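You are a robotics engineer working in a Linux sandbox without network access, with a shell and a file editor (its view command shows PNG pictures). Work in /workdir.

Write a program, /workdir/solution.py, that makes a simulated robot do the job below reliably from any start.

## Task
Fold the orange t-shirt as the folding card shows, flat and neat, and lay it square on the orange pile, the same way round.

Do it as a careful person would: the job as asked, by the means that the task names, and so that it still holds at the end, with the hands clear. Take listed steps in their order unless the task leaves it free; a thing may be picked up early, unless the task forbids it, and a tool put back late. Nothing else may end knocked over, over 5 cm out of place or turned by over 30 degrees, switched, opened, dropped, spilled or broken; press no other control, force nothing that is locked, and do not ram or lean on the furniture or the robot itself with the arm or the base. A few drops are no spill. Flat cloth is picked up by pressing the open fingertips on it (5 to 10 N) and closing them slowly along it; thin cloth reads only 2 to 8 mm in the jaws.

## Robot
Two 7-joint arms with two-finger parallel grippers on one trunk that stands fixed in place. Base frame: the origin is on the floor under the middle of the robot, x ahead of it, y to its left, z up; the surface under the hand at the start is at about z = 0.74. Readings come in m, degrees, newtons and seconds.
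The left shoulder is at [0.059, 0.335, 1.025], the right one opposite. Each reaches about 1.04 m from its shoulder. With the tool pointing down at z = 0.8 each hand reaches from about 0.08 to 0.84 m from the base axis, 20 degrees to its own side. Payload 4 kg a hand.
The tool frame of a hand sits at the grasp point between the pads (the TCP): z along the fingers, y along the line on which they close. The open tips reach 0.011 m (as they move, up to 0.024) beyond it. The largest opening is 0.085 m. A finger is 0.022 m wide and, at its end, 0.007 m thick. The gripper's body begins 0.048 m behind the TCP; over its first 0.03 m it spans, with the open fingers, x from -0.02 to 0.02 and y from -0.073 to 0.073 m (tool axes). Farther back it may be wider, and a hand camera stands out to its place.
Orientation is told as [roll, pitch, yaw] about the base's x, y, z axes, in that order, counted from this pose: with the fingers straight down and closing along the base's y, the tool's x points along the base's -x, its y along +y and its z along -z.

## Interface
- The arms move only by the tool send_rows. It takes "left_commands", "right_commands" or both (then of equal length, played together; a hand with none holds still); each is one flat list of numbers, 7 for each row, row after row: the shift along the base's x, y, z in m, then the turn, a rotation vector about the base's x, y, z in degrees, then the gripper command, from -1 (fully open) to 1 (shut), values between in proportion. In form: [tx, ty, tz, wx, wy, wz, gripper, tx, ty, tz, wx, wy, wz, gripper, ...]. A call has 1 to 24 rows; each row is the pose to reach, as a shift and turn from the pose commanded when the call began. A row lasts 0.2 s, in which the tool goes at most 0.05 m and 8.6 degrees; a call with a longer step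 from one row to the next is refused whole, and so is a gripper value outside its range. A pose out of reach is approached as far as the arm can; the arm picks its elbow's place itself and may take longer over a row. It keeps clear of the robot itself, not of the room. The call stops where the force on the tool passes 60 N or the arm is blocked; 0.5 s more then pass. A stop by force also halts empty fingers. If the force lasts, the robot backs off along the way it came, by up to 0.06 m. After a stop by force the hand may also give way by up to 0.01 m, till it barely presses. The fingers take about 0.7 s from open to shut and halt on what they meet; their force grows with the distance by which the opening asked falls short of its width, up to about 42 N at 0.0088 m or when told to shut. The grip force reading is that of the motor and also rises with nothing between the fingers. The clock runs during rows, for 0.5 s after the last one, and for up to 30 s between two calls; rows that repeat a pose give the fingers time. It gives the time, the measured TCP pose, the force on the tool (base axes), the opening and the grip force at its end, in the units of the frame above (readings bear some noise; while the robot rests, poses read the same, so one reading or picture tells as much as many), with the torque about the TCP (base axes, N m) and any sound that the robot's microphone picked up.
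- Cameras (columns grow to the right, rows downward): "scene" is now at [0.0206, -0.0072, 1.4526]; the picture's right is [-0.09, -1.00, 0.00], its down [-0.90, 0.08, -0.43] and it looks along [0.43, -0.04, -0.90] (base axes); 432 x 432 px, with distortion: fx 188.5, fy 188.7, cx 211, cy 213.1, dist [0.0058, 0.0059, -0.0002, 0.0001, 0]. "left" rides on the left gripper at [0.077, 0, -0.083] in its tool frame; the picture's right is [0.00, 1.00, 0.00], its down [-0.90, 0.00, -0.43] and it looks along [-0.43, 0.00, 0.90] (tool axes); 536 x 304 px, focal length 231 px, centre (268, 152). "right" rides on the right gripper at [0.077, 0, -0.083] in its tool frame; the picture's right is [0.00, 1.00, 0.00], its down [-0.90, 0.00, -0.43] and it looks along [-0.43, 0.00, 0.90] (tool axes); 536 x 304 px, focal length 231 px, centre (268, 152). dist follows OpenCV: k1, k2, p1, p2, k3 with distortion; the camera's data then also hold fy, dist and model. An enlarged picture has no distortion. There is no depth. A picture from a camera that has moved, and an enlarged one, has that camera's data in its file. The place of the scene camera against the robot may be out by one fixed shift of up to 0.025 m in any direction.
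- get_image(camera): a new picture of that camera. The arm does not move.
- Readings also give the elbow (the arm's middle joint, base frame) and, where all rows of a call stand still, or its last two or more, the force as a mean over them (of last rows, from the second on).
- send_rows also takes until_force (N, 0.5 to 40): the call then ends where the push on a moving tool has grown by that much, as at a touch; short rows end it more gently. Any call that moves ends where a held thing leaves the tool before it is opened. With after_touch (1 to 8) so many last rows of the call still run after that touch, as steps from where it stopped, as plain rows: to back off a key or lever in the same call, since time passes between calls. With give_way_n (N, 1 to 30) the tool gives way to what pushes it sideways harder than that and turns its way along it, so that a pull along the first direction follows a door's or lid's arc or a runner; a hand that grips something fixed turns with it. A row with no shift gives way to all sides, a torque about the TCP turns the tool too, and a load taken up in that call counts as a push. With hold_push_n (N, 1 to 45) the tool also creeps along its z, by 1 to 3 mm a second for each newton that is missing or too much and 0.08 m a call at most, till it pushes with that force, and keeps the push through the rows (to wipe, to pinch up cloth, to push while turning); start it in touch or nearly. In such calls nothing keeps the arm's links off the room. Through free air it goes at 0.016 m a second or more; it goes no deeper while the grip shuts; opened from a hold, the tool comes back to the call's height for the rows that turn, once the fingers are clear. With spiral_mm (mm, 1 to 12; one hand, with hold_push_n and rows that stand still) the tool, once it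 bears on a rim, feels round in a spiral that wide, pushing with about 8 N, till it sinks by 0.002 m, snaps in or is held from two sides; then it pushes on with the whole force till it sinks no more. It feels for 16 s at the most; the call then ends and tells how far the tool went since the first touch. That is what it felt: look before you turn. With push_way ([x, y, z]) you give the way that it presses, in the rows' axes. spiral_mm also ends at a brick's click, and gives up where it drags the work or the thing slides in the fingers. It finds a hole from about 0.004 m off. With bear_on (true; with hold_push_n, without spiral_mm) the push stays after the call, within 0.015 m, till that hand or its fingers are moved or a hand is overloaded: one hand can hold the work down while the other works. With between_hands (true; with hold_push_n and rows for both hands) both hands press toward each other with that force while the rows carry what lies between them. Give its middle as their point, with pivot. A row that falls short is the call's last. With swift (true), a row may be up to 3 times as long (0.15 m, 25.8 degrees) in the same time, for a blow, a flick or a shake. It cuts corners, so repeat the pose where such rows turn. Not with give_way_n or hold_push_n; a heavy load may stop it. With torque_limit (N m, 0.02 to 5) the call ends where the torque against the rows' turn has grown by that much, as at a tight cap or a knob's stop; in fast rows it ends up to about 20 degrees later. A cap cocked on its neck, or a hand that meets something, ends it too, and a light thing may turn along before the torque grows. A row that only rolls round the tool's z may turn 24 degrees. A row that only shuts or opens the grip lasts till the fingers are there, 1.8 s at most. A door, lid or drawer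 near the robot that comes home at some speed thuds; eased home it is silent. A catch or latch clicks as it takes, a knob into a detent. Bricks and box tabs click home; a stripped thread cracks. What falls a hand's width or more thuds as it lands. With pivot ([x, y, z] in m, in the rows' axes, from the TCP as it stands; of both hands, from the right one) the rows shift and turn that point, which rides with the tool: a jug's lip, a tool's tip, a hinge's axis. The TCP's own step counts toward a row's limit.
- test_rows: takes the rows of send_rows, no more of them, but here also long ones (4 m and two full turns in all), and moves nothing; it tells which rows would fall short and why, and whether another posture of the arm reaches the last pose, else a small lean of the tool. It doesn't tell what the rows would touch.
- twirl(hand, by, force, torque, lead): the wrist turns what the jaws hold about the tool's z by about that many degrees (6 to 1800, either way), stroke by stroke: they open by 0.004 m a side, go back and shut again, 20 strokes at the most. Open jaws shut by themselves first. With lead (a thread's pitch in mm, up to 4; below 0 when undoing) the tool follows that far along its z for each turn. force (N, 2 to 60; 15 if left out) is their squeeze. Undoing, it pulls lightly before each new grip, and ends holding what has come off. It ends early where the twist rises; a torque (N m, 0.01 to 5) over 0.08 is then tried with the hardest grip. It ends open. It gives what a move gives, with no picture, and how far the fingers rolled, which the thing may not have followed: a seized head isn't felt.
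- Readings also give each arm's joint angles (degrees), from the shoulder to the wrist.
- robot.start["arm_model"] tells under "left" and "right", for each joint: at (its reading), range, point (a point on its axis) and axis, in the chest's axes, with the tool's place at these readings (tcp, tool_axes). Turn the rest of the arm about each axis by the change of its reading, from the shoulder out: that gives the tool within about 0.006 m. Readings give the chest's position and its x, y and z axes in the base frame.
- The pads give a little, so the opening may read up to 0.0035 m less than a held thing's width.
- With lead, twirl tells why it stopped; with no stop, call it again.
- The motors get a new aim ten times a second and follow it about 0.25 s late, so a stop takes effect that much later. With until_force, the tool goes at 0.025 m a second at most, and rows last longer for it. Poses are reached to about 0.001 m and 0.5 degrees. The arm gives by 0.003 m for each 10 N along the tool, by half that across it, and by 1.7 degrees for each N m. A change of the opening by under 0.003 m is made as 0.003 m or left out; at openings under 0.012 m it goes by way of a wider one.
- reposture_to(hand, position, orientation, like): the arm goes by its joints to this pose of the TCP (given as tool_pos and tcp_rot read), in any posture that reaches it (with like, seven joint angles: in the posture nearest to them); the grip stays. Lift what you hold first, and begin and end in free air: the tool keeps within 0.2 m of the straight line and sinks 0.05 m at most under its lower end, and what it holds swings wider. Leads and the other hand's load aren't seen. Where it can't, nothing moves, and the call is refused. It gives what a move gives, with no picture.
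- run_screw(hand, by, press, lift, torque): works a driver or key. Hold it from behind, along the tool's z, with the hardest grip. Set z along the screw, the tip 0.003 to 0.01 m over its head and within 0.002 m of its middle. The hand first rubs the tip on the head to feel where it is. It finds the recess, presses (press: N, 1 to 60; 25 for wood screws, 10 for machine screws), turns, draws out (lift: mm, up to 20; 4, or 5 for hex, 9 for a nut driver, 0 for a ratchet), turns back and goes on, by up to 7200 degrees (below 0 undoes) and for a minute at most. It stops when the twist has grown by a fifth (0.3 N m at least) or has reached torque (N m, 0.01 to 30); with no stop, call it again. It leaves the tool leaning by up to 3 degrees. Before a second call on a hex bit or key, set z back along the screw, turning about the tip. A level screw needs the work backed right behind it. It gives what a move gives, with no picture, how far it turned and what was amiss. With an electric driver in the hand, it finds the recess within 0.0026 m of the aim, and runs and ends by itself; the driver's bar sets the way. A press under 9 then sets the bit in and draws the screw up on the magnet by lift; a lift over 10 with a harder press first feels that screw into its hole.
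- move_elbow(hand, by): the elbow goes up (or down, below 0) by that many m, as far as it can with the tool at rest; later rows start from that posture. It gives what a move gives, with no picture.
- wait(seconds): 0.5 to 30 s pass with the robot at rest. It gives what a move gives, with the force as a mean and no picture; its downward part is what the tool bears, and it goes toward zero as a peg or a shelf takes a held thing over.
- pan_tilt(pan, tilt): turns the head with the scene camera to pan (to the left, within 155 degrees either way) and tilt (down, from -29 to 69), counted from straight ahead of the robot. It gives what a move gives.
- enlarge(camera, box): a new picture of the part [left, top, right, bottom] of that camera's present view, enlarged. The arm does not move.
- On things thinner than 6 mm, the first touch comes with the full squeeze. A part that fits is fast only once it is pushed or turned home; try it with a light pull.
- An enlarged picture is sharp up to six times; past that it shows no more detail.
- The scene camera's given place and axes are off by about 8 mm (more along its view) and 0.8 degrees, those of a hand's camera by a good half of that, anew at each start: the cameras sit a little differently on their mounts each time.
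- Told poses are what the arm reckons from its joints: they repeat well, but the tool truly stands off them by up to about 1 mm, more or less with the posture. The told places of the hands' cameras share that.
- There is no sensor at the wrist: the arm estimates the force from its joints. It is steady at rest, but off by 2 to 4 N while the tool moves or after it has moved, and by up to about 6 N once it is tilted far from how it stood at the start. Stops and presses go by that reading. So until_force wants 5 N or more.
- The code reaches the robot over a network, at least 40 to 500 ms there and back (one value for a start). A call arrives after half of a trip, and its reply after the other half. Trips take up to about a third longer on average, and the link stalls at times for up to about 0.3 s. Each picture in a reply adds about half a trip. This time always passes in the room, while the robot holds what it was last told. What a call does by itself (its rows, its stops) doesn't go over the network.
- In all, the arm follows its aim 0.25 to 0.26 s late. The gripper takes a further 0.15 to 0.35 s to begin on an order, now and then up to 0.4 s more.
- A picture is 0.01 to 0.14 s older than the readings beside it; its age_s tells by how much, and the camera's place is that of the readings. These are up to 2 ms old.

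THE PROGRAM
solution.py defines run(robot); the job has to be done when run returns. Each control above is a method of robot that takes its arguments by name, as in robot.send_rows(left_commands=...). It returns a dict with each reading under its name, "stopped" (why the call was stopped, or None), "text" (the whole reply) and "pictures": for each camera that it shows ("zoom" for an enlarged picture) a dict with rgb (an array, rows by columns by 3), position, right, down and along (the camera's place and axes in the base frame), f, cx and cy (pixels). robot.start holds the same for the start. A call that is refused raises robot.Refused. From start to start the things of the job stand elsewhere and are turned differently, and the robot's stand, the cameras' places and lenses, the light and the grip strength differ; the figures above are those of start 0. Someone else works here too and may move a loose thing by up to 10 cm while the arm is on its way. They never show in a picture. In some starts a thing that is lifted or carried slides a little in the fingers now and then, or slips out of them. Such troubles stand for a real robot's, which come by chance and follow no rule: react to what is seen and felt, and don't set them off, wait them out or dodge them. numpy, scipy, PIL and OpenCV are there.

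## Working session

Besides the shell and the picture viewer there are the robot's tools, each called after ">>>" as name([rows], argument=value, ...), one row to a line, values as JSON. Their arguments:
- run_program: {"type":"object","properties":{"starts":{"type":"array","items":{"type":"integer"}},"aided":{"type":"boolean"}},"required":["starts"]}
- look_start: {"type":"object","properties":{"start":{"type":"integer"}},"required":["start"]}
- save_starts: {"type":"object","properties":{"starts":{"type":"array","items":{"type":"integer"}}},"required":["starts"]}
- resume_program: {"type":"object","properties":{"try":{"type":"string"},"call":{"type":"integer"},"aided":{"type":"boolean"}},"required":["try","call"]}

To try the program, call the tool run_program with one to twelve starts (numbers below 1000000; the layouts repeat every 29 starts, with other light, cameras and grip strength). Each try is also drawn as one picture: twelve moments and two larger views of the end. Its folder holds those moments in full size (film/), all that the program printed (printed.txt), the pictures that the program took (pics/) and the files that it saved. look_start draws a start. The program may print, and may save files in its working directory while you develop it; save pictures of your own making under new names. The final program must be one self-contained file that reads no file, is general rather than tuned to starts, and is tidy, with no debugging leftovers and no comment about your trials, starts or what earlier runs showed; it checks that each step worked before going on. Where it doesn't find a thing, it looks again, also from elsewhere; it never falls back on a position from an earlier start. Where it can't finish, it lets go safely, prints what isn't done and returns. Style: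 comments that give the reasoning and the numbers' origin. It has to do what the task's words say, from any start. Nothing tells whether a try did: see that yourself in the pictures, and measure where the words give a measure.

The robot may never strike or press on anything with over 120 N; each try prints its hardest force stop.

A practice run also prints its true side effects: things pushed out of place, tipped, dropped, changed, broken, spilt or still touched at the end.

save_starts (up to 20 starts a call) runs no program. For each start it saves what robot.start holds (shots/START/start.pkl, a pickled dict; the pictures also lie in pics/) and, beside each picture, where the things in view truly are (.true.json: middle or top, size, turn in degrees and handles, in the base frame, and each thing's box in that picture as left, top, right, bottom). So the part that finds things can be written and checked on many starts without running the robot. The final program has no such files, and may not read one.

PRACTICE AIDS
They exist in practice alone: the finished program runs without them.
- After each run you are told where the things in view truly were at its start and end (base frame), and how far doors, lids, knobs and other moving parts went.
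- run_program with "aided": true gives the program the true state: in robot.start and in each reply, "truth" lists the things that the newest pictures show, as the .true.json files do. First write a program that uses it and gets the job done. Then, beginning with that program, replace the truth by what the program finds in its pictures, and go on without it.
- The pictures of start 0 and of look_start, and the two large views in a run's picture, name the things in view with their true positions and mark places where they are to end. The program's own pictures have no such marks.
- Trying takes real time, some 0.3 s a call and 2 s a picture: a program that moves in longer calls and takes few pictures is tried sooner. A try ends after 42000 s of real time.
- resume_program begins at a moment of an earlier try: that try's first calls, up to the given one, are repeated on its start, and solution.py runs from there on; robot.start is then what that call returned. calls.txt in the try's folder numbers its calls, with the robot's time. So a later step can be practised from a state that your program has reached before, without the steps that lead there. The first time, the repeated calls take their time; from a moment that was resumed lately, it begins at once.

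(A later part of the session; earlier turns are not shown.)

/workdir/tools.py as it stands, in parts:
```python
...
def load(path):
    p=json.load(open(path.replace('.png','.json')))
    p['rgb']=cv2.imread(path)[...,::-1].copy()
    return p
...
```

View /workdir/v/a.png

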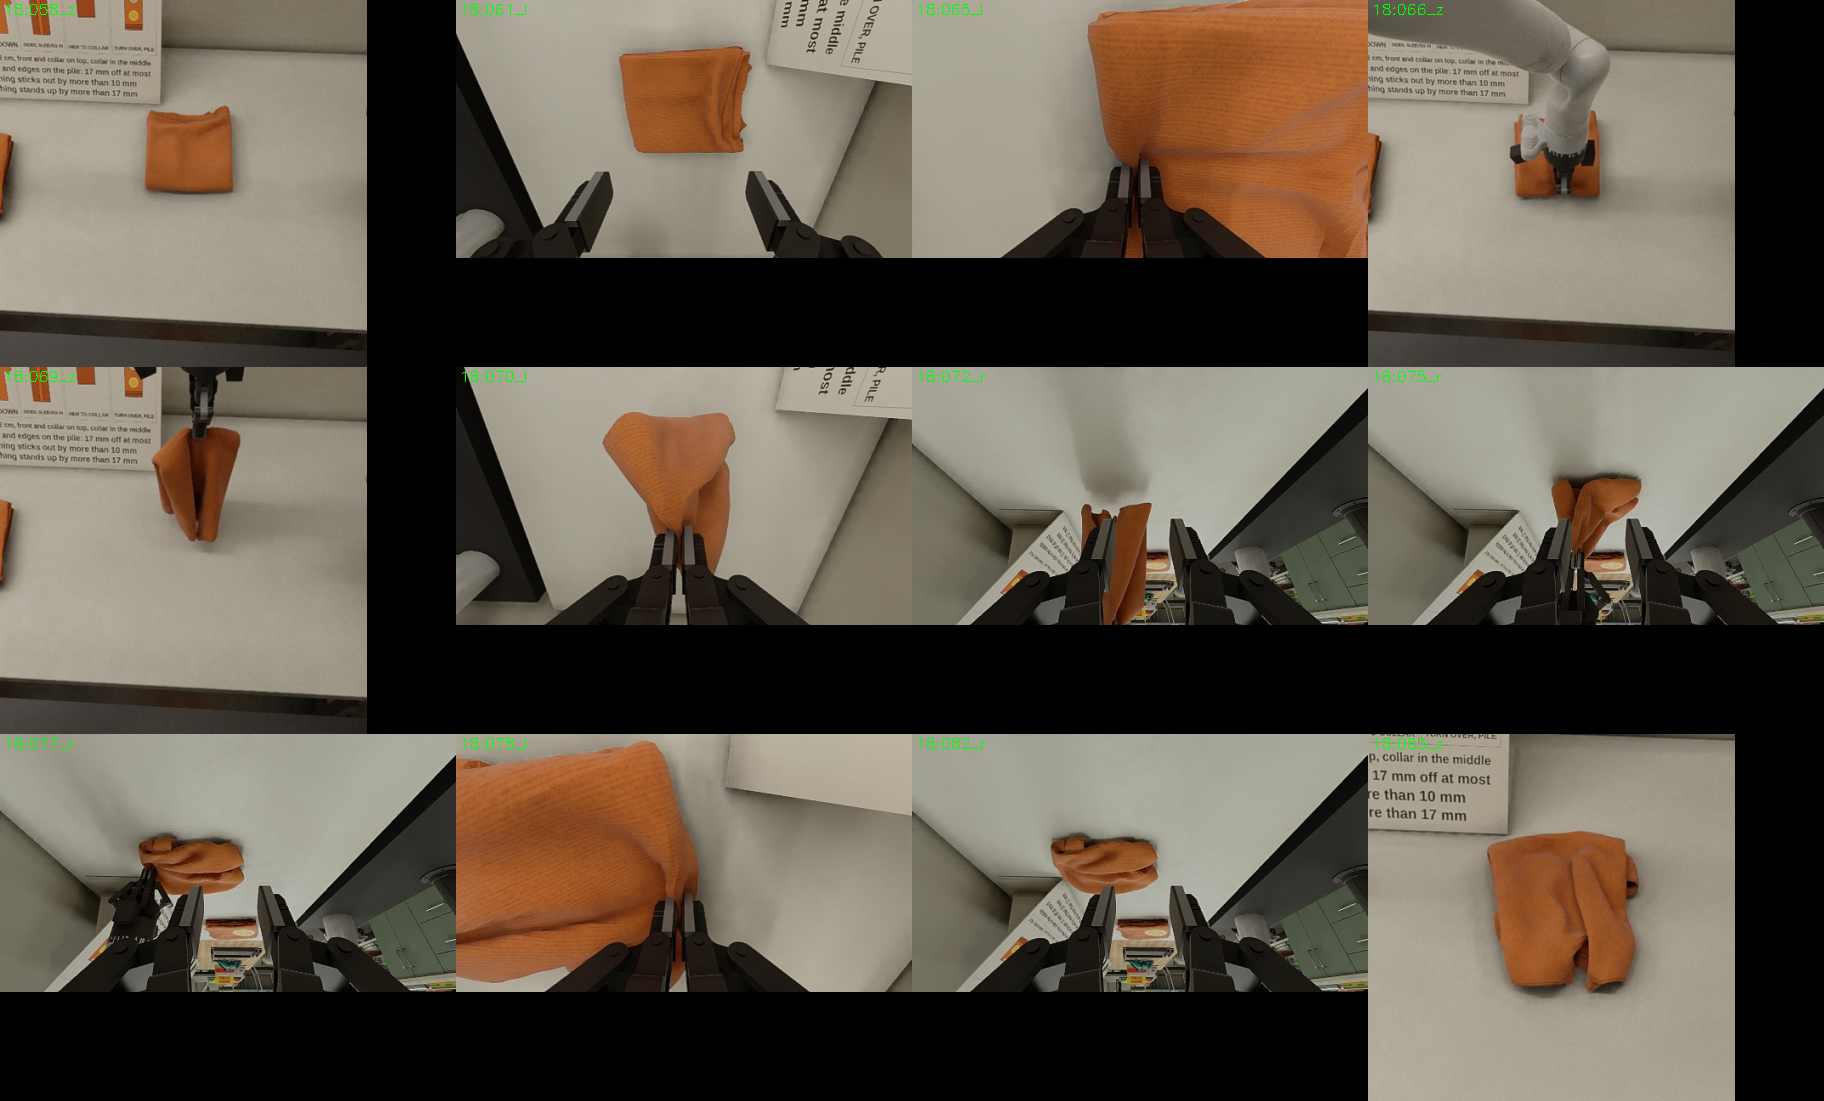

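```bash
cd /workdir && ls && cat lib0.py && cat exp3.py && cat exp4.py
```

```text
exp1.py
exp2.py
exp3.py
exp4.py
fake.py
lib0.py
pics
runs
sheet.py
shots
solution.py
start0
t1.py
tools.py
v
import numpy as np, cv2, time
from scipy.spatial.transform import Rotation as Rot, Slerp
R0=np.diag([-1.,1.,-1.])
HANDS=('left','right')
def ori(roll=0,pitch=0,yaw=0):
    return Rot.from_euler('xyz',[roll,pitch,yaw],degrees=True).as_matrix()@R0
def rpy(R): return Rot.from_matrix(R@R0).as_euler('xyz',degrees=True)
def rot(axis,deg):
    a=np.asarray(axis,float); return Rot.from_rotvec(a/np.linalg.norm(a)*np.radians(deg)).as_matrix()
def gcmd(w): return float(np.clip(1-2*w/0.085,-1,1))
class Arm:
    def __init__(s,model,chest):
        s.q0=np.array(model['at']); s.pt=np.array(model['point'])+chest; s.ax=np.array(model['axis']); s.ax/=np.linalg.norm(s.ax,axis=1)[:,None]
        s.tcp=np.array(model['tcp'])+chest; s.R=Rot.from_matrix(np.array(model['tool_axes']).T).as_matrix(); s.lim=np.array(model['range'])
    def fk(s,q):
        R=np.eye(3); t=np.zeros(3); pts=[];axs=[]
        for i in range(7):
            p=R@s.pt[i]+t; a=R@s.ax[i]; pts.append(p); axs.append(a)
            th=np.radians(q[i]-s.q0[i]); K=np.array([[0,-a[2],a[1]],[a[2],0,-a[0]],[-a[1],a[0],0]])
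            Q=np.eye(3)+np.sin(th)*K+(1-np.cos(th))*K@K
            R=Q@R; t=Q@(t-p)+p
        return R@s.tcp+t,R@s.R,np.array(pts),np.array(axs)
    def ik(s,p,R,q,pref=None,it=60):
        q=np.array(q,float)
        for k in range(it):
            P,Q,pts,axs=s.fk(q)
            e=np.r_[p-P,0.3*Rot.from_matrix(R@Q.T).as_rotvec()]
            J=np.vstack([np.cross(axs,P-pts).T,0.3*axs.T])
            Ji=J.T@np.linalg.inv(J@J.T+1e-4*np.eye(6))
            d=Ji@e
            if pref is not None and k<it-10: d+=(np.eye(7)-Ji@J)@pref(q)
            d*=0.3/max(0.3,np.abs(d).max())
            q=np.clip(q+np.degrees(d),s.lim[:,0],s.lim[:,1])
        return q,np.linalg.norm(e)
class Rig:
    def __init__(s,robot):
        s.robot=robot; s.r=dict(robot.start); s.grip={}
        for h in HANDS: s.grip[h]=s.r[h+'_opening'] if s.r[h+'_opening']>0.018 else 0
    def call(s,name,**kw):
        r=getattr(s.robot,name)(**kw); s.r.update(r)
        if r.get('stopped') and 'until_force' not in kw: print('STOP',name,r['stopped'])
        for k in r:
            if 'leant' in k or 'short' in k: print('NOTE',k,r[k])
        return r
    def pos(s,h): return np.array(s.r[h+'_tool_pos'])
    def R(s,h): return ori(*s.r[h+'_tcp_rot'])
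    def show(s,tag=''):
        print(tag,'t=%.1f'%s.r['clock'],*[f"| {h[0]} p{s.r[h+'_tool_pos']} r{s.r[h+'_tcp_rot']} F{s.r[h+'_force']} o{s.r[h+'_opening']}" for h in HANDS])
    def showq(s,tag=''):
        print(tag,*[f"| {h[0]} q{s.r[h+'_joint angles']} e{s.r[h+'_elbow']}" for h in HANDS])
    def play(s,paths,**kw):
        n=max(len(p) for p in paths.values()); r=None
        k=int(np.ceil(n/24)); size=int(np.ceil(n/k))
        for i in range(0,n,size):
            a={}
            for h,path in paths.items():
                p0,Q0=s.pos(h),s.R(h); rows=[]
                for j in range(i,min(n,i+size)):
                    p,R,w=path[min(j,len(path)-1)]
                    rows+=[*(p-p0),*Rot.from_matrix(R@Q0.T).as_rotvec(degrees=True),gcmd(w)]
                    s.grip[h]=w
                a[h+'_commands']=[float(x) for x in rows]
            r=s.call('send_rows',**a,**kw)
            if r['stopped']: break
        return r
    def through(s,ways,step=0.04,turn=7.5,**kw):
        """ways: hand -> list of (p,R,w), same length; None keeps."""
        cur={h:(s.pos(h),s.R(h),s.grip[h]) for h in ways}; paths={h:[] for h in ways}
        for k in range(len(next(iter(ways.values())))):
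            nxt={h:tuple(c if v is None else v for c,v in zip(cur[h],ways[h][k])) for h in ways}
            n=1
            for h in ways:
                n=max(n,np.linalg.norm(np.array(nxt[h][0])-cur[h][0])/step,np.degrees(Rot.from_matrix(nxt[h][1]@cur[h][1].T).magnitude())/turn)
            n=int(np.ceil(n))
            for h in ways:
                (p0,Q0,w0),(p1,Q1,w1)=cur[h],nxt[h]; rv=Rot.from_matrix(Q1@Q0.T).as_rotvec(); p1=np.array(p1,float)
                for i in range(1,n+1):
                    t=i/n; paths[h].append((p0+(p1-p0)*t,Rot.from_rotvec(rv*t).as_matrix()@Q0,w0+(w1-w0)*t))
                cur[h]=(p1,Q1,w1)
        return s.play(paths,**kw)
    def go(s,left=None,right=None,**kw):
        return s.through({h:[tuple(v)+(None,)*(3-len(v))] for h,v in (('left',left),('right',right)) if v is not None},**kw)
    def pic(s,cam): return s.call('get_image',camera=cam)['pictures'][cam]
    def zoom(s,cam,box): return s.call('enlarge',camera=cam,box=[int(b) for b in box])['pictures']['zoom']
    def truth(s,name='orange t-shirt'):
        for t in s.r.get('truth',[]):
            if t['name']==name: return t
def project(p,P):
    P=np.asarray(P,float)-np.asarray(p['position'])
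    z=P@np.asarray(p['along']); x=P@np.asarray(p['right'])/z; y=P@np.asarray(p['down'])/z
    return p['f']*x+p['cx'],p.get('fy',p['f'])*y+p['cy']
def upright(arm,side,p,R,lean=0.0):
    """posture with the elbow above the line from shoulder to wrist; side=+1 left"""
    w=p-R[:,2]*0.31-arm.pt[1]; phi=np.degrees(np.arctan2(w[1],w[0]))
    best=None
    for q7 in (-120,0,120):
        q,e=arm.ik(p,R,[-side*phi,30,lean,90,0,60,q7],pref=lambda q:np.radians([0,0,lean-q[2],0,0,0,0])*0.5,it=40)
        c=e*1e4+abs(q[2]-lean)+abs(q[4])*0.2
        if best is None or c<best[0]: best=(c,q)
    return best[1]
def track(arm,q,poses):
    out=[]
    for p1,R1 in poses:
        p0,Q0,_,_=arm.fk(q); rv=Rot.from_matrix(R1@Q0.T).as_rotvec()
        n=int(max(np.linalg.norm(p1-p0)/0.03,np.linalg.norm(rv)/0.1))+1
        for i in range(1,n+1):
            q,e=arm.ik(p0+(np.array(p1)-p0)*i/n,Rot.from_rotvec(rv*i/n).as_matrix()@Q0,q,it=4)
        out.append((q,e))
    return out
SIDE={'left':1,'right':-1}
UP=np.array([0,0,1.])
def arms(robot):
    d=robot.start; return {h:Arm(d['arm_model'][h],np.array(d['chest position'])) for h in HANDS}
T0=time.time()
def stamp(g,tag): print('[%s] sim %.1f real %.0f'%(tag,g.r['clock'],time.time()-T0))
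def repost(g,A,h,p,R,lean=0):
    q=upright(A[h],SIDE[h],np.array(p),R,lean)
    g.call('reposture_to',hand=h,position=[float(x) for x in p],orientation=[float(x) for x in rpy(R)],like=[float(x) for x in q])
def snap(g,c=(0.5,0.0,0.76),half=0.36):
    p=g.scene; u,v=project(p,c); s=half*p['f']/np.linalg.norm(np.array(c)-p['position'])*1.1
    return g.zoom('scene',[max(0,u-s),max(0,v-s),min(432,u+s),min(432,v+s)])
def tru(g,tag):
    t=g.truth()
    if t: print(tag,'corners',t['own_corners'],'neck',t['neck'],'top',t['top_z'],'open',t['lies_open'])
def pinch(g,spec,w,push=7,n=3,shift=None):
    """spec: hand->(p on table, R)."""
    g.through({h:[([p[0],p[1],0.80],R,w),([p[0],p[1],0.785],R,w)] for h,(p,R) in spec.items()},step=0.04)
    g.through({h:[([p[0],p[1],0.768],R,w)] for h,(p,R) in spec.items()},step=0.009,hold_push_n=push); g.show('pressed')
    paths={}
    for h,(p,R) in spec.items():
        s=np.zeros(3) if shift is None else shift[h]
        paths[h]=[(g.pos(h)+s*t,R,w*(1-t)) for t in np.linspace(0,1,n+1)[1:]]
    g.play(paths,hold_push_n=push); g.show('pinched')
TIP=0.024
def s_top(lat): return np.interp(abs(lat),[0,0.04,0.054,0.072,0.165,0.245,0.258],[0.433,0.438,0.448,0.433,0.395,0.349,0.337])
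def frame(g):
    sh=g.truth(); c=np.array(sh['own_corners']); neck=np.array(sh['neck'])
    hem=(c[0]+c[1])/2; u=neck-hem; u[2]=0; u/=np.linalg.norm(u); hem[2]=0.74
    return hem,u,np.cross(UP,u),np.degrees(np.arctan2(u[1],u[0]))
def thru(g,ws,**kw): return g.through({h:[x[h] for x in ws] for h in ws[0]},**kw)
def edge_spec(E,n,R,w,d,tilt=0,th=0.002):
    """E edge point (z = support), n inward; inner finger d inside the edge; tilt lowers the outer finger."""
    R=rot(np.cross(n,UP),tilt)@R
    tip=np.array(E,float)+n*(d-w/2); tip[2]=E[2]+max(th-w/2*np.sin(np.radians(tilt)),(w/2+0.005)*np.sin(np.radians(tilt)))
    ext=np.interp(w,[0,0.02,0.03,0.04,0.05,0.085],[0.024,0.024,0.0235,0.0228,0.0215,0.011])
    return tip-R[:,2]*ext,R,w
def pinch2(g,spec,push=6,pre=None):
    g.through({h:[(p+UP*0.035,R,w),(p+UP*0.012,R,w),(p+UP*0.003,R,w),(p-UP*0.0012,R,w)] for h,(p,R,w) in spec.items()})
    if pre: pre()
    f=[g.r[h+'_force'][2] for h in spec]; z=[g.pos(h)[2] for h in spec]; t=g.r['clock']
    g.play({h:[(g.pos(h),R,x) for x in (w,w,max(0.013,w/2),0)] for h,(p,R,w) in spec.items()},hold_push_n=push)
    print('pinch F0',f,'z0',np.array(z),'-> z',np.array([g.pos(h)[2] for h in spec]),'F',[g.r[h+'_force'][2] for h in spec],'open',[g.r[h+'_opening'] for h in spec],'dt %.1f'%(g.r['clock']-t))
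def opening(g): return [g.r[h+'_opening'] for h in HANDS]
def look(g): return snap(g,(0.47,0.0,0.76),0.34)
def pics(g):
    for h in HANDS: g.pic(h)
def ground(p,uv,z):
    uv=np.asarray(uv,float)
    d=np.asarray(p['along'])+((uv[...,0]-p['cx'])/p['f'])[...,None]*np.asarray(p['right'])+((uv[...,1]-p['cy'])/p.get('fy',p['f']))[...,None]*np.asarray(p['down'])
    return np.asarray(p['position'])+d*((z-p['position'][2])/d[...,2])[...,None]
def orange(p):
    im=cv2.GaussianBlur(p['rgb'],(3,3),0.7).astype(float); R,G,B=im[...,0],im[...,1],im[...,2]
    return ((R-B>0.45*R)&(G<0.68*R)&(R>25)).astype('u1')
def blob(p,near,z):
    cs=[c[:,0] for c in cv2.findContours(orange(p),cv2.RETR_EXTERNAL,cv2.CHAIN_APPROX_NONE)[0] if cv2.contourArea(c)>500]
    return min((ground(p,c,z)[:,:2] for c in cs),key=lambda c:np.linalg.norm(c.mean(0)-near[:2]))
def rect(c):
    (x,y),(a,b),t=cv2.minAreaRect(c.astype('f4'))
    while t>45: t-=90; a,b=b,a
    while t<-45: t+=90; a,b=b,a
    return np.array([x,y]),a,b,t
def flipH(g,A,lat,w,d,tilt,stretch):
    hem,u,v,yaw=frame(g)
    spec={h:edge_spec(hem+v*SIDE[h]*lat,u,ori(0,0,yaw-90*SIDE[h]),w,d,tilt) for h in HANDS}
    for h in HANDS: repost(g,A,h,spec[h][0]+[0,0,0.1],spec[h][1])
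    pinch2(g,spec); pics(g)
    x0=hem[0]
    def W(x,z,t=0,f=1): return {h:(np.array([x,hem[1]*(1-f)+SIDE[h]*(lat+stretch/2),z]),rot([0,1,0],t)@ori(0,0,yaw*(1-f)-90*SIDE[h]),0) for h in HANDS}
    thru(g,[W(x0+0.03,0.82,0,0.2),W(x0+0.09,1.0,0,0.6),W(x0+0.05,1.21),W(x0-0.01,1.22)],step=0.04); look(g); print('up',opening(g))
    thru(g,[W(x0+0.0,1.17),W(x0+0.10,1.08),W(x0+0.29,0.88),W(x0+0.38,0.80),W(x0+0.41,0.777)],step=0.035); pics(g)
    g.through({h:[(g.pos(h),None,0.035)] for h in HANDS})
    g.through({h:[(g.pos(h)+[0.005,0,0.04],None,None),(g.pos(h)+[-0.03,SIDE[h]*0.04,0.12],None,None)] for h in HANDS}); pics(g)
    g.through({h:[([0.5,SIDE[h]*0.33,1.0],None,None)] for h in HANDS}); look(g); tru(g,'end')
def flipS(g,A,lat,w,d,tilt,stretch):
    hem,u,v,yaw=frame(g); st=s_top(lat)
    spec={h:edge_spec(hem+u*st+v*SIDE[h]*lat,-u,ori(0,0,yaw-90*SIDE[h]),w,d,tilt) for h in HANDS}
    for h in HANDS: repost(g,A,h,spec[h][0]+[-0.04,0,0.1],spec[h][1])
    pinch2(g,spec); pics(g)
    x0=hem[0]; y0=(hem+u*st)[1]; Z=0.74+st-d+TIP
    def W(x,z,t=0,f=1): return {h:(np.array([x,y0*(1-f)+SIDE[h]*(lat+stretch/2),z]),rot([0,1,0],t)@ori(0,0,yaw*(1-f)-90*SIDE[h]),0) for h in HANDS}
    thru(g,[W(x0+st-0.03,0.83,0,0.2),W(x0+0.30,1.0,-10,0.6),W(x0+0.33,Z+0.02,-25),W(x0+0.44,Z+0.02,-30)],step=0.04); snap(g,(0.6,0,0.98),0.3); print('up',opening(g))
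    xe=x0+0.42-st
    thru(g,[W(x0+0.41,Z-0.035,-30),W(x0+0.30,Z-0.14,-30),W(xe+0.10,0.87,-15),W(xe+0.03,0.80,-5),W(xe,0.777,0)],step=0.035); pics(g)
    g.through({h:[(g.pos(h),None,0.035)] for h in HANDS})
    g.through({h:[(g.pos(h)+[-0.005,0,0.04],None,None),(g.pos(h)+[0.03,SIDE[h]*0.04,0.12],None,None)] for h in HANDS}); pics(g)
    g.through({h:[([0.5,SIDE[h]*0.33,1.0],None,None)] for h in HANDS}); look(g); tru(g,'end')
def sidefold(g,A,side,hem,u,v,yaw,d,tilt,lean,F=0.087):
    own='left' if side>0 else 'right'; oth='right' if side>0 else 'left'
    w=d+0.01; S={oth:0.018,own:0.333}; LAT={oth:0.166,own:0.257}; D={oth:d,own:d+0.006}; n=-side*v
    spec={h:edge_spec(hem+u*S[h]+v*side*LAT[h],n,ori(0,0,yaw),w+D[h]-d,D[h],tilt) for h in HANDS}
    for h in (own,oth): repost(g,A,h,spec[h][0]+[0,0,0.1],spec[h][1],-20)
    pinch2(g,spec); pics(g)
    def W(t):
        o={}
        for h in HANDS:
            r=LAT[h]-D[h]-F; R=rot(u,side*(lean*t*(h==oth)))@ori(0,0,yaw)
            tip=hem+u*S[h]+v*side*(F+spec[h][2]/2+r*np.cos(np.pi*t))+UP*(0.7*r*np.sin(np.pi*t)+0.002+0.014*t)
            o[h]=(tip-R[:,2]*TIP,R,0)
        return o
    thru(g,[W(t) for t in np.linspace(0.1,1,12)],step=0.04); pics(g); print('over',opening(g))
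    g.through({h:[(g.pos(h),None,0.03)] for h in HANDS})
    g.through({h:[(g.pos(h)+n*0.015+UP*0.02,None,None),(g.pos(h)+n*0.02+UP*0.1,ori(0,0,yaw),None)] for h in HANDS}); pics(g)
    g.through({h:[([0.45,SIDE[h]*0.27,1.0],None,None)] for h in HANDS}); look(g); tru(g,'side')
def packet(g,A,d,tilt,lean):
    hem,u,v,yaw=frame(g); w=d+0.01
    sidefold(g,A,-1,hem,u,v,yaw,d,tilt,lean); hem=hem-v*w/2
    sidefold(g,A,1,hem,u,v,yaw,d,tilt,lean); hem=hem+v*w/2
    lat=0.058; d2=d+0.006; w=d2+0.012
    spec={h:edge_spec(hem+v*SIDE[h]*lat,u,ori(0,0,yaw-90*SIDE[h]),w,d2,tilt+3,0.004) for h in HANDS}
    for h in HANDS: repost(g,A,h,spec[h][0]+[0,0,0.1]+v*SIDE[h]*0.05,spec[h][1])
    pinch2(g,spec); pics(g)
    r=0.215-d2
    def W(t):
        o={}
        for h in HANDS:
            R=ori(0,0,yaw-90*SIDE[h])
            tip=hem+u*(0.215-w/2-r*np.cos(np.pi*t))+v*SIDE[h]*lat+UP*(0.65*r*np.sin(np.pi*t)+0.004+0.022*t)
            o[h]=(tip-R[:,2]*TIP,R,0)
        return o
    thru(g,[W(t) for t in np.linspace(0.08,1,14)],step=0.045); pics(g); print('over',opening(g))
    g.through({h:[(g.pos(h),None,0.035)] for h in HANDS})
    g.through({h:[(g.pos(h)+UP*0.03,None,None),(g.pos(h)-u*0.08+UP*0.1+v*SIDE[h]*0.05,None,None)] for h in HANDS}); pics(g)
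    g.through({h:[([0.45,SIDE[h]*0.3,1.0],None,None)] for h in HANDS}); look(g); tru(g,'half')
def run(robot):
    g=Rig(robot); A=arms(robot); g.scene=robot.start['pictures']['scene']
    cen=g.truth()['centre']
    f,args={(0.45,-0.003):(flipH,(0.15,0.022,0.012,0,0.008)),(0.503,0.036):(flipH,(0.15,0.028,0.018,4,0.02)),
      (0.439,0.002):(flipS,(0.165,0.026,0.016,4,0.0)),(0.466,-0.029):(flipS,(0.195,0.026,0.016,0,0.0)),(0.465,-0.031):(flipS,(0.23,0.026,0.016,4,0.0)),
      (0.476,-0.013):(packet,(0.012,4,30)),(0.479,-0.015):(packet,(0.017,0,15))}[(cen[0],cen[1])]
    print(f.__name__,args); f(g,A,*args); stamp(g,'done')
def run(robot):
    g=Rig(robot); A=arms(robot); g.scene=g.pic('scene'); h='left'
    cen=np.array(g.truth()['centre'])
    g.go(left=([cen[0],cen[1]+0.03,1.0],ori(0,0,-90),0.085))
    c,a,b,t=rect(blob(g.pic(h),cen,0.75)); print('packet',c,a,b,t)
    u=np.array([np.cos(np.radians(t)),np.sin(np.radians(t)),0]); E=np.r_[c,0.74]-u*a/2
    sp=edge_spec(E,u,ori(0,0,t-90),0.05,0.035,0,0.008)
    pinch2(g,{h:sp}); g.pic(h); look(g)
    p=g.pos(h); R=g.R(h)
    g.through({h:[(p+u*0.02+UP*0.06,R,0),(p+u*0.06+UP*0.16,R,0),(p+u*0.08+UP*0.25,R,0)]},step=0.03); print(opening(g)); look(g); g.pic(h)
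    g.go(right=([p[0]+0.08,p[1]-0.28,0.95],rot([1,0,0],50)@ori(0,0,90))); g.pic('right'); tru(g,'hang')
    q=p+u*0.0
    g.through({h:[(q+UP*0.24,R,0),(q+u*0.02+UP*0.19,R,0),(q+u*0.07+UP*0.13,R,0)]},step=0.025); g.pic('right')
    g.through({h:[(q+u*0.16+UP*0.05,R,0),(q+u*0.21+UP*0.012,R,0)]},step=0.025); g.pic('right'); g.pic(h)
    g.through({h:[(g.pos(h),None,0.045)]})
    g.through({h:[(g.pos(h)+UP*0.05,R,None),(g.pos(h)+[-0.1,0.25,0.2],R,None)]}); g.pic('right'); snap(g,(0.55,0,0.76),0.2); tru(g,'end')
```

```bash
cd /workdir && cat fake.py tools.py sheet.py && ls runs v && cat shots/0/pics/*scene*.true.json | head -80
```

```text
"""kinematic stand-in for the robot, to catch slips of the pen before a slow run"""
import pickle,json,sys,numpy as np
from lib0 import *
class Fake:
    class Refused(Exception): pass
    def __init__(s,n):
        s.start=pickle.load(open(f'shots/{n}/start.pkl','rb')); s.start['truth']=json.load(open(f'shots/{n}/pics/000_scene.true.json'))['things']
        s.A=arms(s); s.q={h:s.A[h].q0.copy() for h in HANDS}; s.t=0; s.w={h:.085 for h in HANDS}; s.miny=0
    def rd(s):
        r={'clock':s.t,'stopped':None,'text':'','pictures':{}}
        for h in HANDS:
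            p,R,pts,_=s.A[h].fk(s.q[h]); r[h+'_tool_pos']=p.round(4).tolist(); r[h+'_tcp_rot']=rpy(R).round(1).tolist(); r[h+'_joint angles']=s.q[h].round(1).tolist(); r[h+'_elbow']=pts[3].round(3).tolist(); r[h+'_force']=[0,0,0]; r[h+'_opening']=round(max(s.w[h],0.004),4)
        return r
    def send_rows(s,**kw):
        for h in HANDS:
            if h+'_commands' in kw:
                rows=np.array(kw[h+'_commands']).reshape(-1,7); assert len(rows)<=24
                p0,R0_,_,_=s.A[h].fk(s.q[h]); last=np.zeros(7); worst=0
                for r in rows:
                    assert np.linalg.norm(r[:3]-last[:3])<=0.0501,r
                    assert np.degrees((Rot.from_rotvec(r[3:6],degrees=True)*Rot.from_rotvec(last[3:6],degrees=True).inv()).magnitude())<=8.61
                    last=r
                    s.q[h],e=s.A[h].ik(p0+r[:3],Rot.from_rotvec(r[3:6],degrees=True).as_matrix()@R0_,s.q[h],it=8); worst=max(worst,e)
                    s.miny=min(s.miny,s.A[h].fk(s.q[h])[2][:,1].min())
                if worst>0.002: print('!!! short',h,round(worst,3),s.q[h].round())
                s.w[h]=(1-r[6])*0.0425
        s.t+=0.2*len(rows)+0.7
        return s.rd()
    def reposture_to(s,hand,position,orientation,like):
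        s.q[hand],e=s.A[hand].ik(np.array(position),ori(*orientation),like); s.t+=3
        if e>0.002: print('!!! repost short')
        return s.rd()
    def wait(s,seconds): s.t+=seconds; return s.rd()
    def get_image(s,camera): return dict(s.rd(),pictures=s.start['pictures'])
    def enlarge(s,camera,box): return dict(s.rd(),pictures={'zoom':s.start['pictures'][camera]})
if __name__=='__main__':
    import solution
    for n in sys.argv[1:]:
        f=Fake(int(n)); solution.run(f); print('miny',f.miny,'t',f.t)
import numpy as np, cv2, pickle, json
def project(p,P):
    P=np.asarray(P,float)-np.asarray(p['position'])
    z=P@np.asarray(p['along']); x=P@np.asarray(p['right'])/z; y=P@np.asarray(p['down'])/z
    if 'dist' in p:
        k1,k2,p1,p2,k3=p['dist']; r2=x*x+y*y; s=1+k1*r2+k2*r2**2+k3*r2**3
        x,y=x*s+2*p1*x*y+p2*(r2+2*x*x), y*s+p1*(r2+2*y*y)+2*p2*x*y
    u=p['f']*x+p['cx']; v=p.get('fy',p['f'])*y+p['cy']
    u=np.where(z>0,u,-1e4)
    return u,v
def ortho(p,z=0.74,xr=(0.1,1.0),yr=(-0.8,0.8),res=0.003):
    xs=np.arange(xr[1],xr[0],-res); ys=np.arange(yr[1],yr[0],-res)
    X,Y=np.meshgrid(xs,ys,indexing='ij')
    u,v=project(p,np.stack([X,Y,np.full_like(X,z)],-1))
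    return cv2.remap(p['rgb'],u.astype('f4'),v.astype('f4'),cv2.INTER_LINEAR)
def grid(im,xr,yr,res,step=0.1):
    im=im.copy()
    for x in np.arange(np.ceil(xr[0]/step)*step,xr[1],step):
        r=int((xr[1]-x)/res); cv2.line(im,(0,r),(im.shape[1],r),(0,255,255),1); cv2.putText(im,f'{x:.1f}',(0,r-2),0,0.35,(0,0,255),1)
    for y in np.arange(np.ceil(yr[0]/step)*step,yr[1],step):
        c=int((yr[1]-y)/res); cv2.line(im,(c,0),(c,im.shape[0]),(0,255,255),1); cv2.putText(im,f'{y:.1f}',(c+1,10),0,0.35,(0,0,255),1)
    return im
def load(path):
    p=json.load(open(path.replace('.png','.json')))
    p['rgb']=cv2.imread(path)[...,::-1].copy()
    return p
def tile(ims,n):
    h=max(i.shape[0] for i in ims); w=max(i.shape[1] for i in ims)
    ims=[np.pad(i,((0,h-i.shape[0]),(0,w-i.shape[1]),(0,0))) for i in ims]
    while len(ims)%n: ims.append(np.zeros_like(ims[0]))
    return np.vstack([np.hstack(ims[i:i+n]) for i in range(0,len(ims),n)])
def save(name,im): cv2.imwrite(name,np.ascontiguousarray(im[...,::-1]))
import sys,glob
from tools import *
# sheet.py rundir pattern [ncol] [scale] [from] [to]
d=sys.argv[1]; pat=sys.argv[2]; n=int(sys.argv[3]) if len(sys.argv)>3 else 4; sc=float(sys.argv[4]) if len(sys.argv)>4 else 1
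fs=sorted(f for p in pat.split(',') for x in d.split(',') for f in glob.glob(f'runs/{x}/pics/*{p}*.png') if '/000_' not in f)
if len(sys.argv)>5: fs=fs[int(sys.argv[5]):int(sys.argv[6]) if len(sys.argv)>6 else None]
ims=[]
for f in fs:
    im=cv2.imread(f)[...,::-1]; im=np.clip(im*(170/np.percentile(im,90)),0,255).astype('u1'); im=cv2.resize(im,None,fx=sc,fy=sc,interpolation=cv2.INTER_AREA)
    cv2.putText(im,f.split('/')[1].split('_')[1][5:]+':'+f.split('/')[-1][:5],(3,14),0,0.5,(0,255,0),1); ims.append(im)
save(sys.argv[7] if len(sys.argv)>7 else 'v/a.png',tile(ims,n))
runs:
003_start0
004_start0
005_start0
005_start19
005_start3
005_start5
006_start11
006_start18
006_start23
006_start28
006_start3
006_start5
006_start6
007_start18

v:
a.png
b.png
m0.png
m1.png
m2.png
{"time_s": 0.0, "things": [{"name": "orange t-shirt", "centre": [0.521, 0.037, 0.742], "corners": [[0.282, 0.193, 0.742], [0.298, -0.14, 0.742], [0.648, -0.209, 0.743], [0.623, 0.294, 0.742]], "top_z": 0.749, "own_corners": [[0.282, 0.193, 0.742], [0.298, -0.14, 0.742], [0.648, -0.209, 0.743], [0.623, 0.294, 0.742]], "lies_open": 1.0, "neck": [0.724, 0.047, 0.742], "box": [134, 144, 242, 232]}, {"name": "folded orange t-shirt", "centre": [0.463, 0.46, 0.771], "size": [0.189, 0.229, 0.021], "yaw": -121.0, "tilt": 0, "foot_top_z": [0.761, 0.782], "box": [56, 172, 121, 224]}, {"name": "folded orange t-shirt", "centre": [0.471, 0.463, 0.75], "size": [0.189, 0.229, 0.021], "yaw": -123.0, "tilt": 0, "foot_top_z": [0.738, 0.762], "box": [88, 174, 123, 224]}, {"name": "folding card", "centre": [0.845, 0.199, 0.873], "size": [0.42, 0.173, 0.265], "yaw": -87.0, "tilt": 0, "foot_top_z": [0.74, 1.005], "box": [90, 64, 198, 149]}]}
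```

View /workdir/start0/pics/000_scene.png

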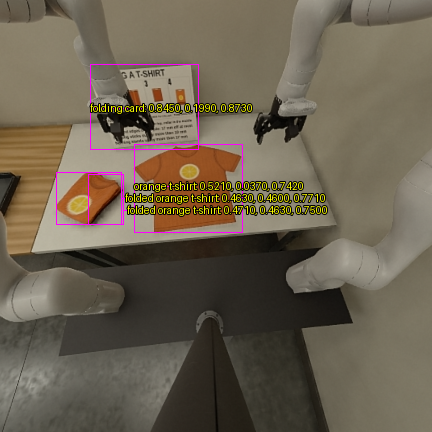

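```bash
cd /workdir && ls pics start0 start0/pics runs/003_start0 runs/003_start0/pics runs/006_start18 runs/006_start18/pics && python3 sheet.py 006_start18 zoom 3 1 0 9 v/a.png
```

```text
pics:

runs/003_start0:
calls.txt
film
film.png
pics
printed.txt
solution.py

runs/003_start0/pics:
000_left.json
000_left.png
000_right.json
000_right.png
000_scene.json
000_scene.png
002_zoom.json
002_zoom.png
003_zoom.json
003_zoom.png
004_zoom.json
004_zoom.png

runs/006_start18:
calls.txt
film
film.png
pics
printed.txt
solution.py

runs/006_start18/pics:
000_left.json
000_left.png
000_right.json
000_right.png
000_scene.json
000_scene.png
006_left.json
006_left.png
007_right.json
007_right.png
010_left.json
010_left.png
011_right.json
011_right.png
015_left.json
015_left.png
016_right.json
016_right.png
019_zoom.json
019_zoom.png
025_left.json
025_left.png
026_right.json
026_right.png
029_left.json
029_left.png
030_right.json
030_right.png
034_left.json
034_left.png
035_right.json
035_right.png
038_zoom.json
038_zoom.png
046_left.json
046_left.png
047_right.json
047_right.png
049_left.json
049_left.png
050_right.json
050_right.png
054_left.json
054_left.png
055_right.json
055_right.png
057_zoom.json
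057_zoom.png

start0:
pics

start0/pics:
000_left.json
000_left.png
000_right.json
000_right.png
000_scene.json
000_scene.png
```

View /workdir/v/a.png

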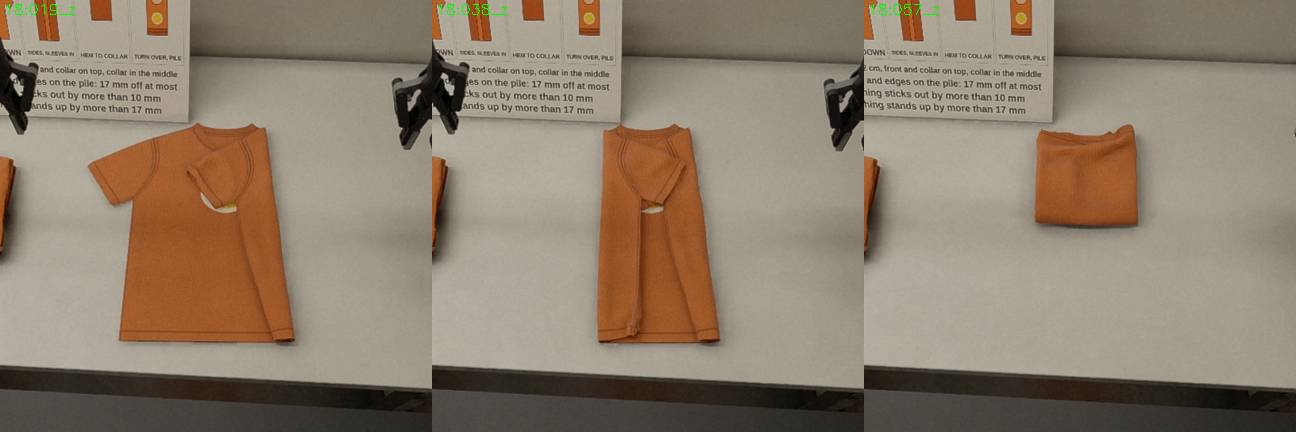

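```bash
cd /workdir && python3 sheet.py 003_start0 zoom 3 1 0 9 v/b.png; cat runs/006_start18/calls.txt | cut -c1-150; cat runs/006_start18/printed.txt
```

```text
1 2.1 s reposture_to
2 6.8 s reposture_to
3 8.6 s send_rows
4 11.3 s send_rows
5 11.5 s get_image
6 11.8 s get_image
7 15.2 s send_rows
8 15.4 s get_image
9 15.8 s get_image
10 17.4 s send_rows
11 19.1 s send_rows
12 19.3 s get_image
13 19.6 s get_image
14 22.6 s send_rows
15 22.9 s enlarge
16 25.1 s reposture_to
17 29.1 s reposture_to
18 30.9 s send_rows
19 33.6 s send_rows
20 33.9 s get_image
21 34.3 s get_image
22 37.7 s send_rows
23 37.9 s get_image
24 38.3 s get_image
25 39.9 s send_rows
26 41.6 s send_rows
27 41.9 s get_image
28 42.2 s get_image
29 45.2 s send_rows
30 45.5 s enlarge
31 62.1 s reposture_to
32 78.5 s reposture_to
33 80.5 s send_rows
34 83.9 s send_rows
35 84.1 s get_image
36 84.5 s get_image
37 88.2 s send_rows
38 88.4 s get_image
39 88.8 s get_image
40 90.4 s send_rows
41 92.1 s send_rows
42 92.3 s get_image
43 92.7 s get_image
44 95.1 s send_rows
45 95.4 s enlarge
packet (0.017, 0, 15)
pinch F0 [1.8, 1.8] z0 [0.7661 0.7653] -> z [0.7659 0.7659] F [6.9, 5.8] open [0.0, 0.0019] dt 2.7
over [0.0, 0.0019]
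side corners [[0.244, 0.128, 0.742], [0.257, -0.119, 0.747], [0.579, 0.041, 0.755], [0.587, 0.227, 0.742]] neck [0.684, -0.022, 0.742] top 0.764 open 0.8
pinch F0 [4.0, 4.4] z0 [0.7654 0.7656] -> z [0.7661 0.7661] F [6.3, 5.8] open [0.0019, 0.0017] dt 2.7
over [0.0019, 0.0017]
side corners [[0.253, 0.0, 0.758], [0.257, -0.108, 0.747], [0.578, 0.037, 0.756], [0.598, -0.071, 0.753]] neck [0.68, -0.004, 0.742] top 0.764 open 0.53
pinch F0 [2.6, 1.0] z0 [0.7661 0.7651] -> z [0.768  0.7664] F [7.1, 7.1] open [0.0031, 0.0024] dt 3.4
over [0.0031, 0.0024]
half corners [[0.666, 0.017, 0.744], [0.667, -0.086, 0.769], [0.561, 0.032, 0.755], [0.58, -0.076, 0.749]] neck [0.661, -0.01, 0.742] top 0.782 open 0.27
[done] sim 95.1 real 914
```

View /workdir/v/b.png

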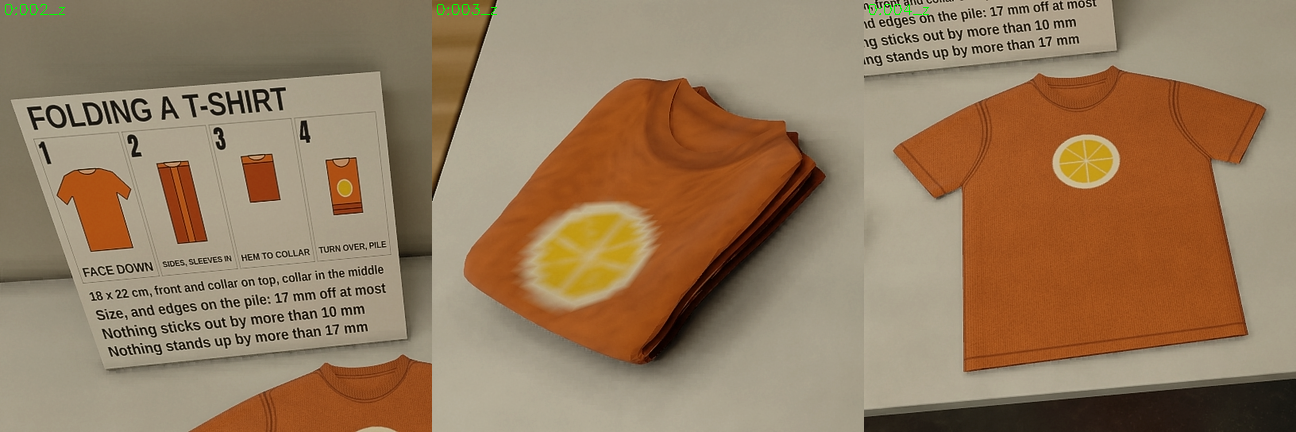

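```bash
cd /workdir && for r in 11 23 28 3 5 6; do echo $r $(head -1 runs/006_start$r/printed.txt); done; python3 sheet.py 006_start11,006_start28,006_start6,006_start23 zoom 4 0.9 0 12 v/a.png; python3 - <<'E'
import json
for n in range(29):
    t=json.load(open(f'/workdir/shots/{n}/pics/000_scene.true.json'))['things']
    s=[x for x in t if x['name']=='orange t-shirt'][0]; p=max([x for x in t if x['name'].startswith('folded')],key=lambda x:x['centre'][2]); c=[x for x in t if 'card' in x['name']][0]
    print(n,'hemx %.3f'%((s['corners'][0][0]+s['corners'][1][0])/2),'y',s['centre'][1],'| pile',p['centre'][:2],round((p['yaw']+90+180)%360-180),'| card',c['centre'][:2],c['yaw'],[x['name'] for x in t if x['name'] not in('orange t-shirt','folded orange t-shirt','folding card')])
E
```

```text
11 flipS (0.195, 0.026, 0.016, 0, 0.0)
23 flipS (0.23, 0.026, 0.016, 4, 0.0)
28 flipH (0.15, 0.028, 0.018, 4, 0.02)
3 flipH (0.15, 0.022, 0.012, 0, 0.008)
5 packet (0.012, 4, 30)
6 flipS (0.165, 0.026, 0.016, 4, 0.0)
0 hemx 0.290 y 0.037 | pile [0.463, 0.46] -31 | card [0.845, 0.199] -87.0 []
1 hemx 0.230 y -0.145 | pile [0.509, 0.36] 0 | card [0.793, 0.041] -90.0 []
2 hemx 0.231 y -0.078 | pile [0.49, 0.355] -24 | card [0.786, 0.147] -88.0 []
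3 hemx 0.219 y -0.003 | pile [0.368, 0.358] -8 | card [0.792, 0.228] -86.0 []
4 hemx 0.229 y 0.085 | pile [0.377, 0.449] -18 | card [0.783, 0.234] -92.0 []
5 hemx 0.245 y -0.013 | pile [0.432, 0.456] -10 | card [0.811, 0.218] -90.0 []
6 hemx 0.208 y 0.002 | pile [0.386, 0.521] -2 | card [0.808, 0.194] -90.0 []
7 hemx 0.284 y -0.027 | pile [0.53, 0.421] 2 | card [0.848, 0.186] -91.0 []Traceback (most recent call last):
  File "<stdin>", line 4, in <module>
IndexError: list index out of range
```

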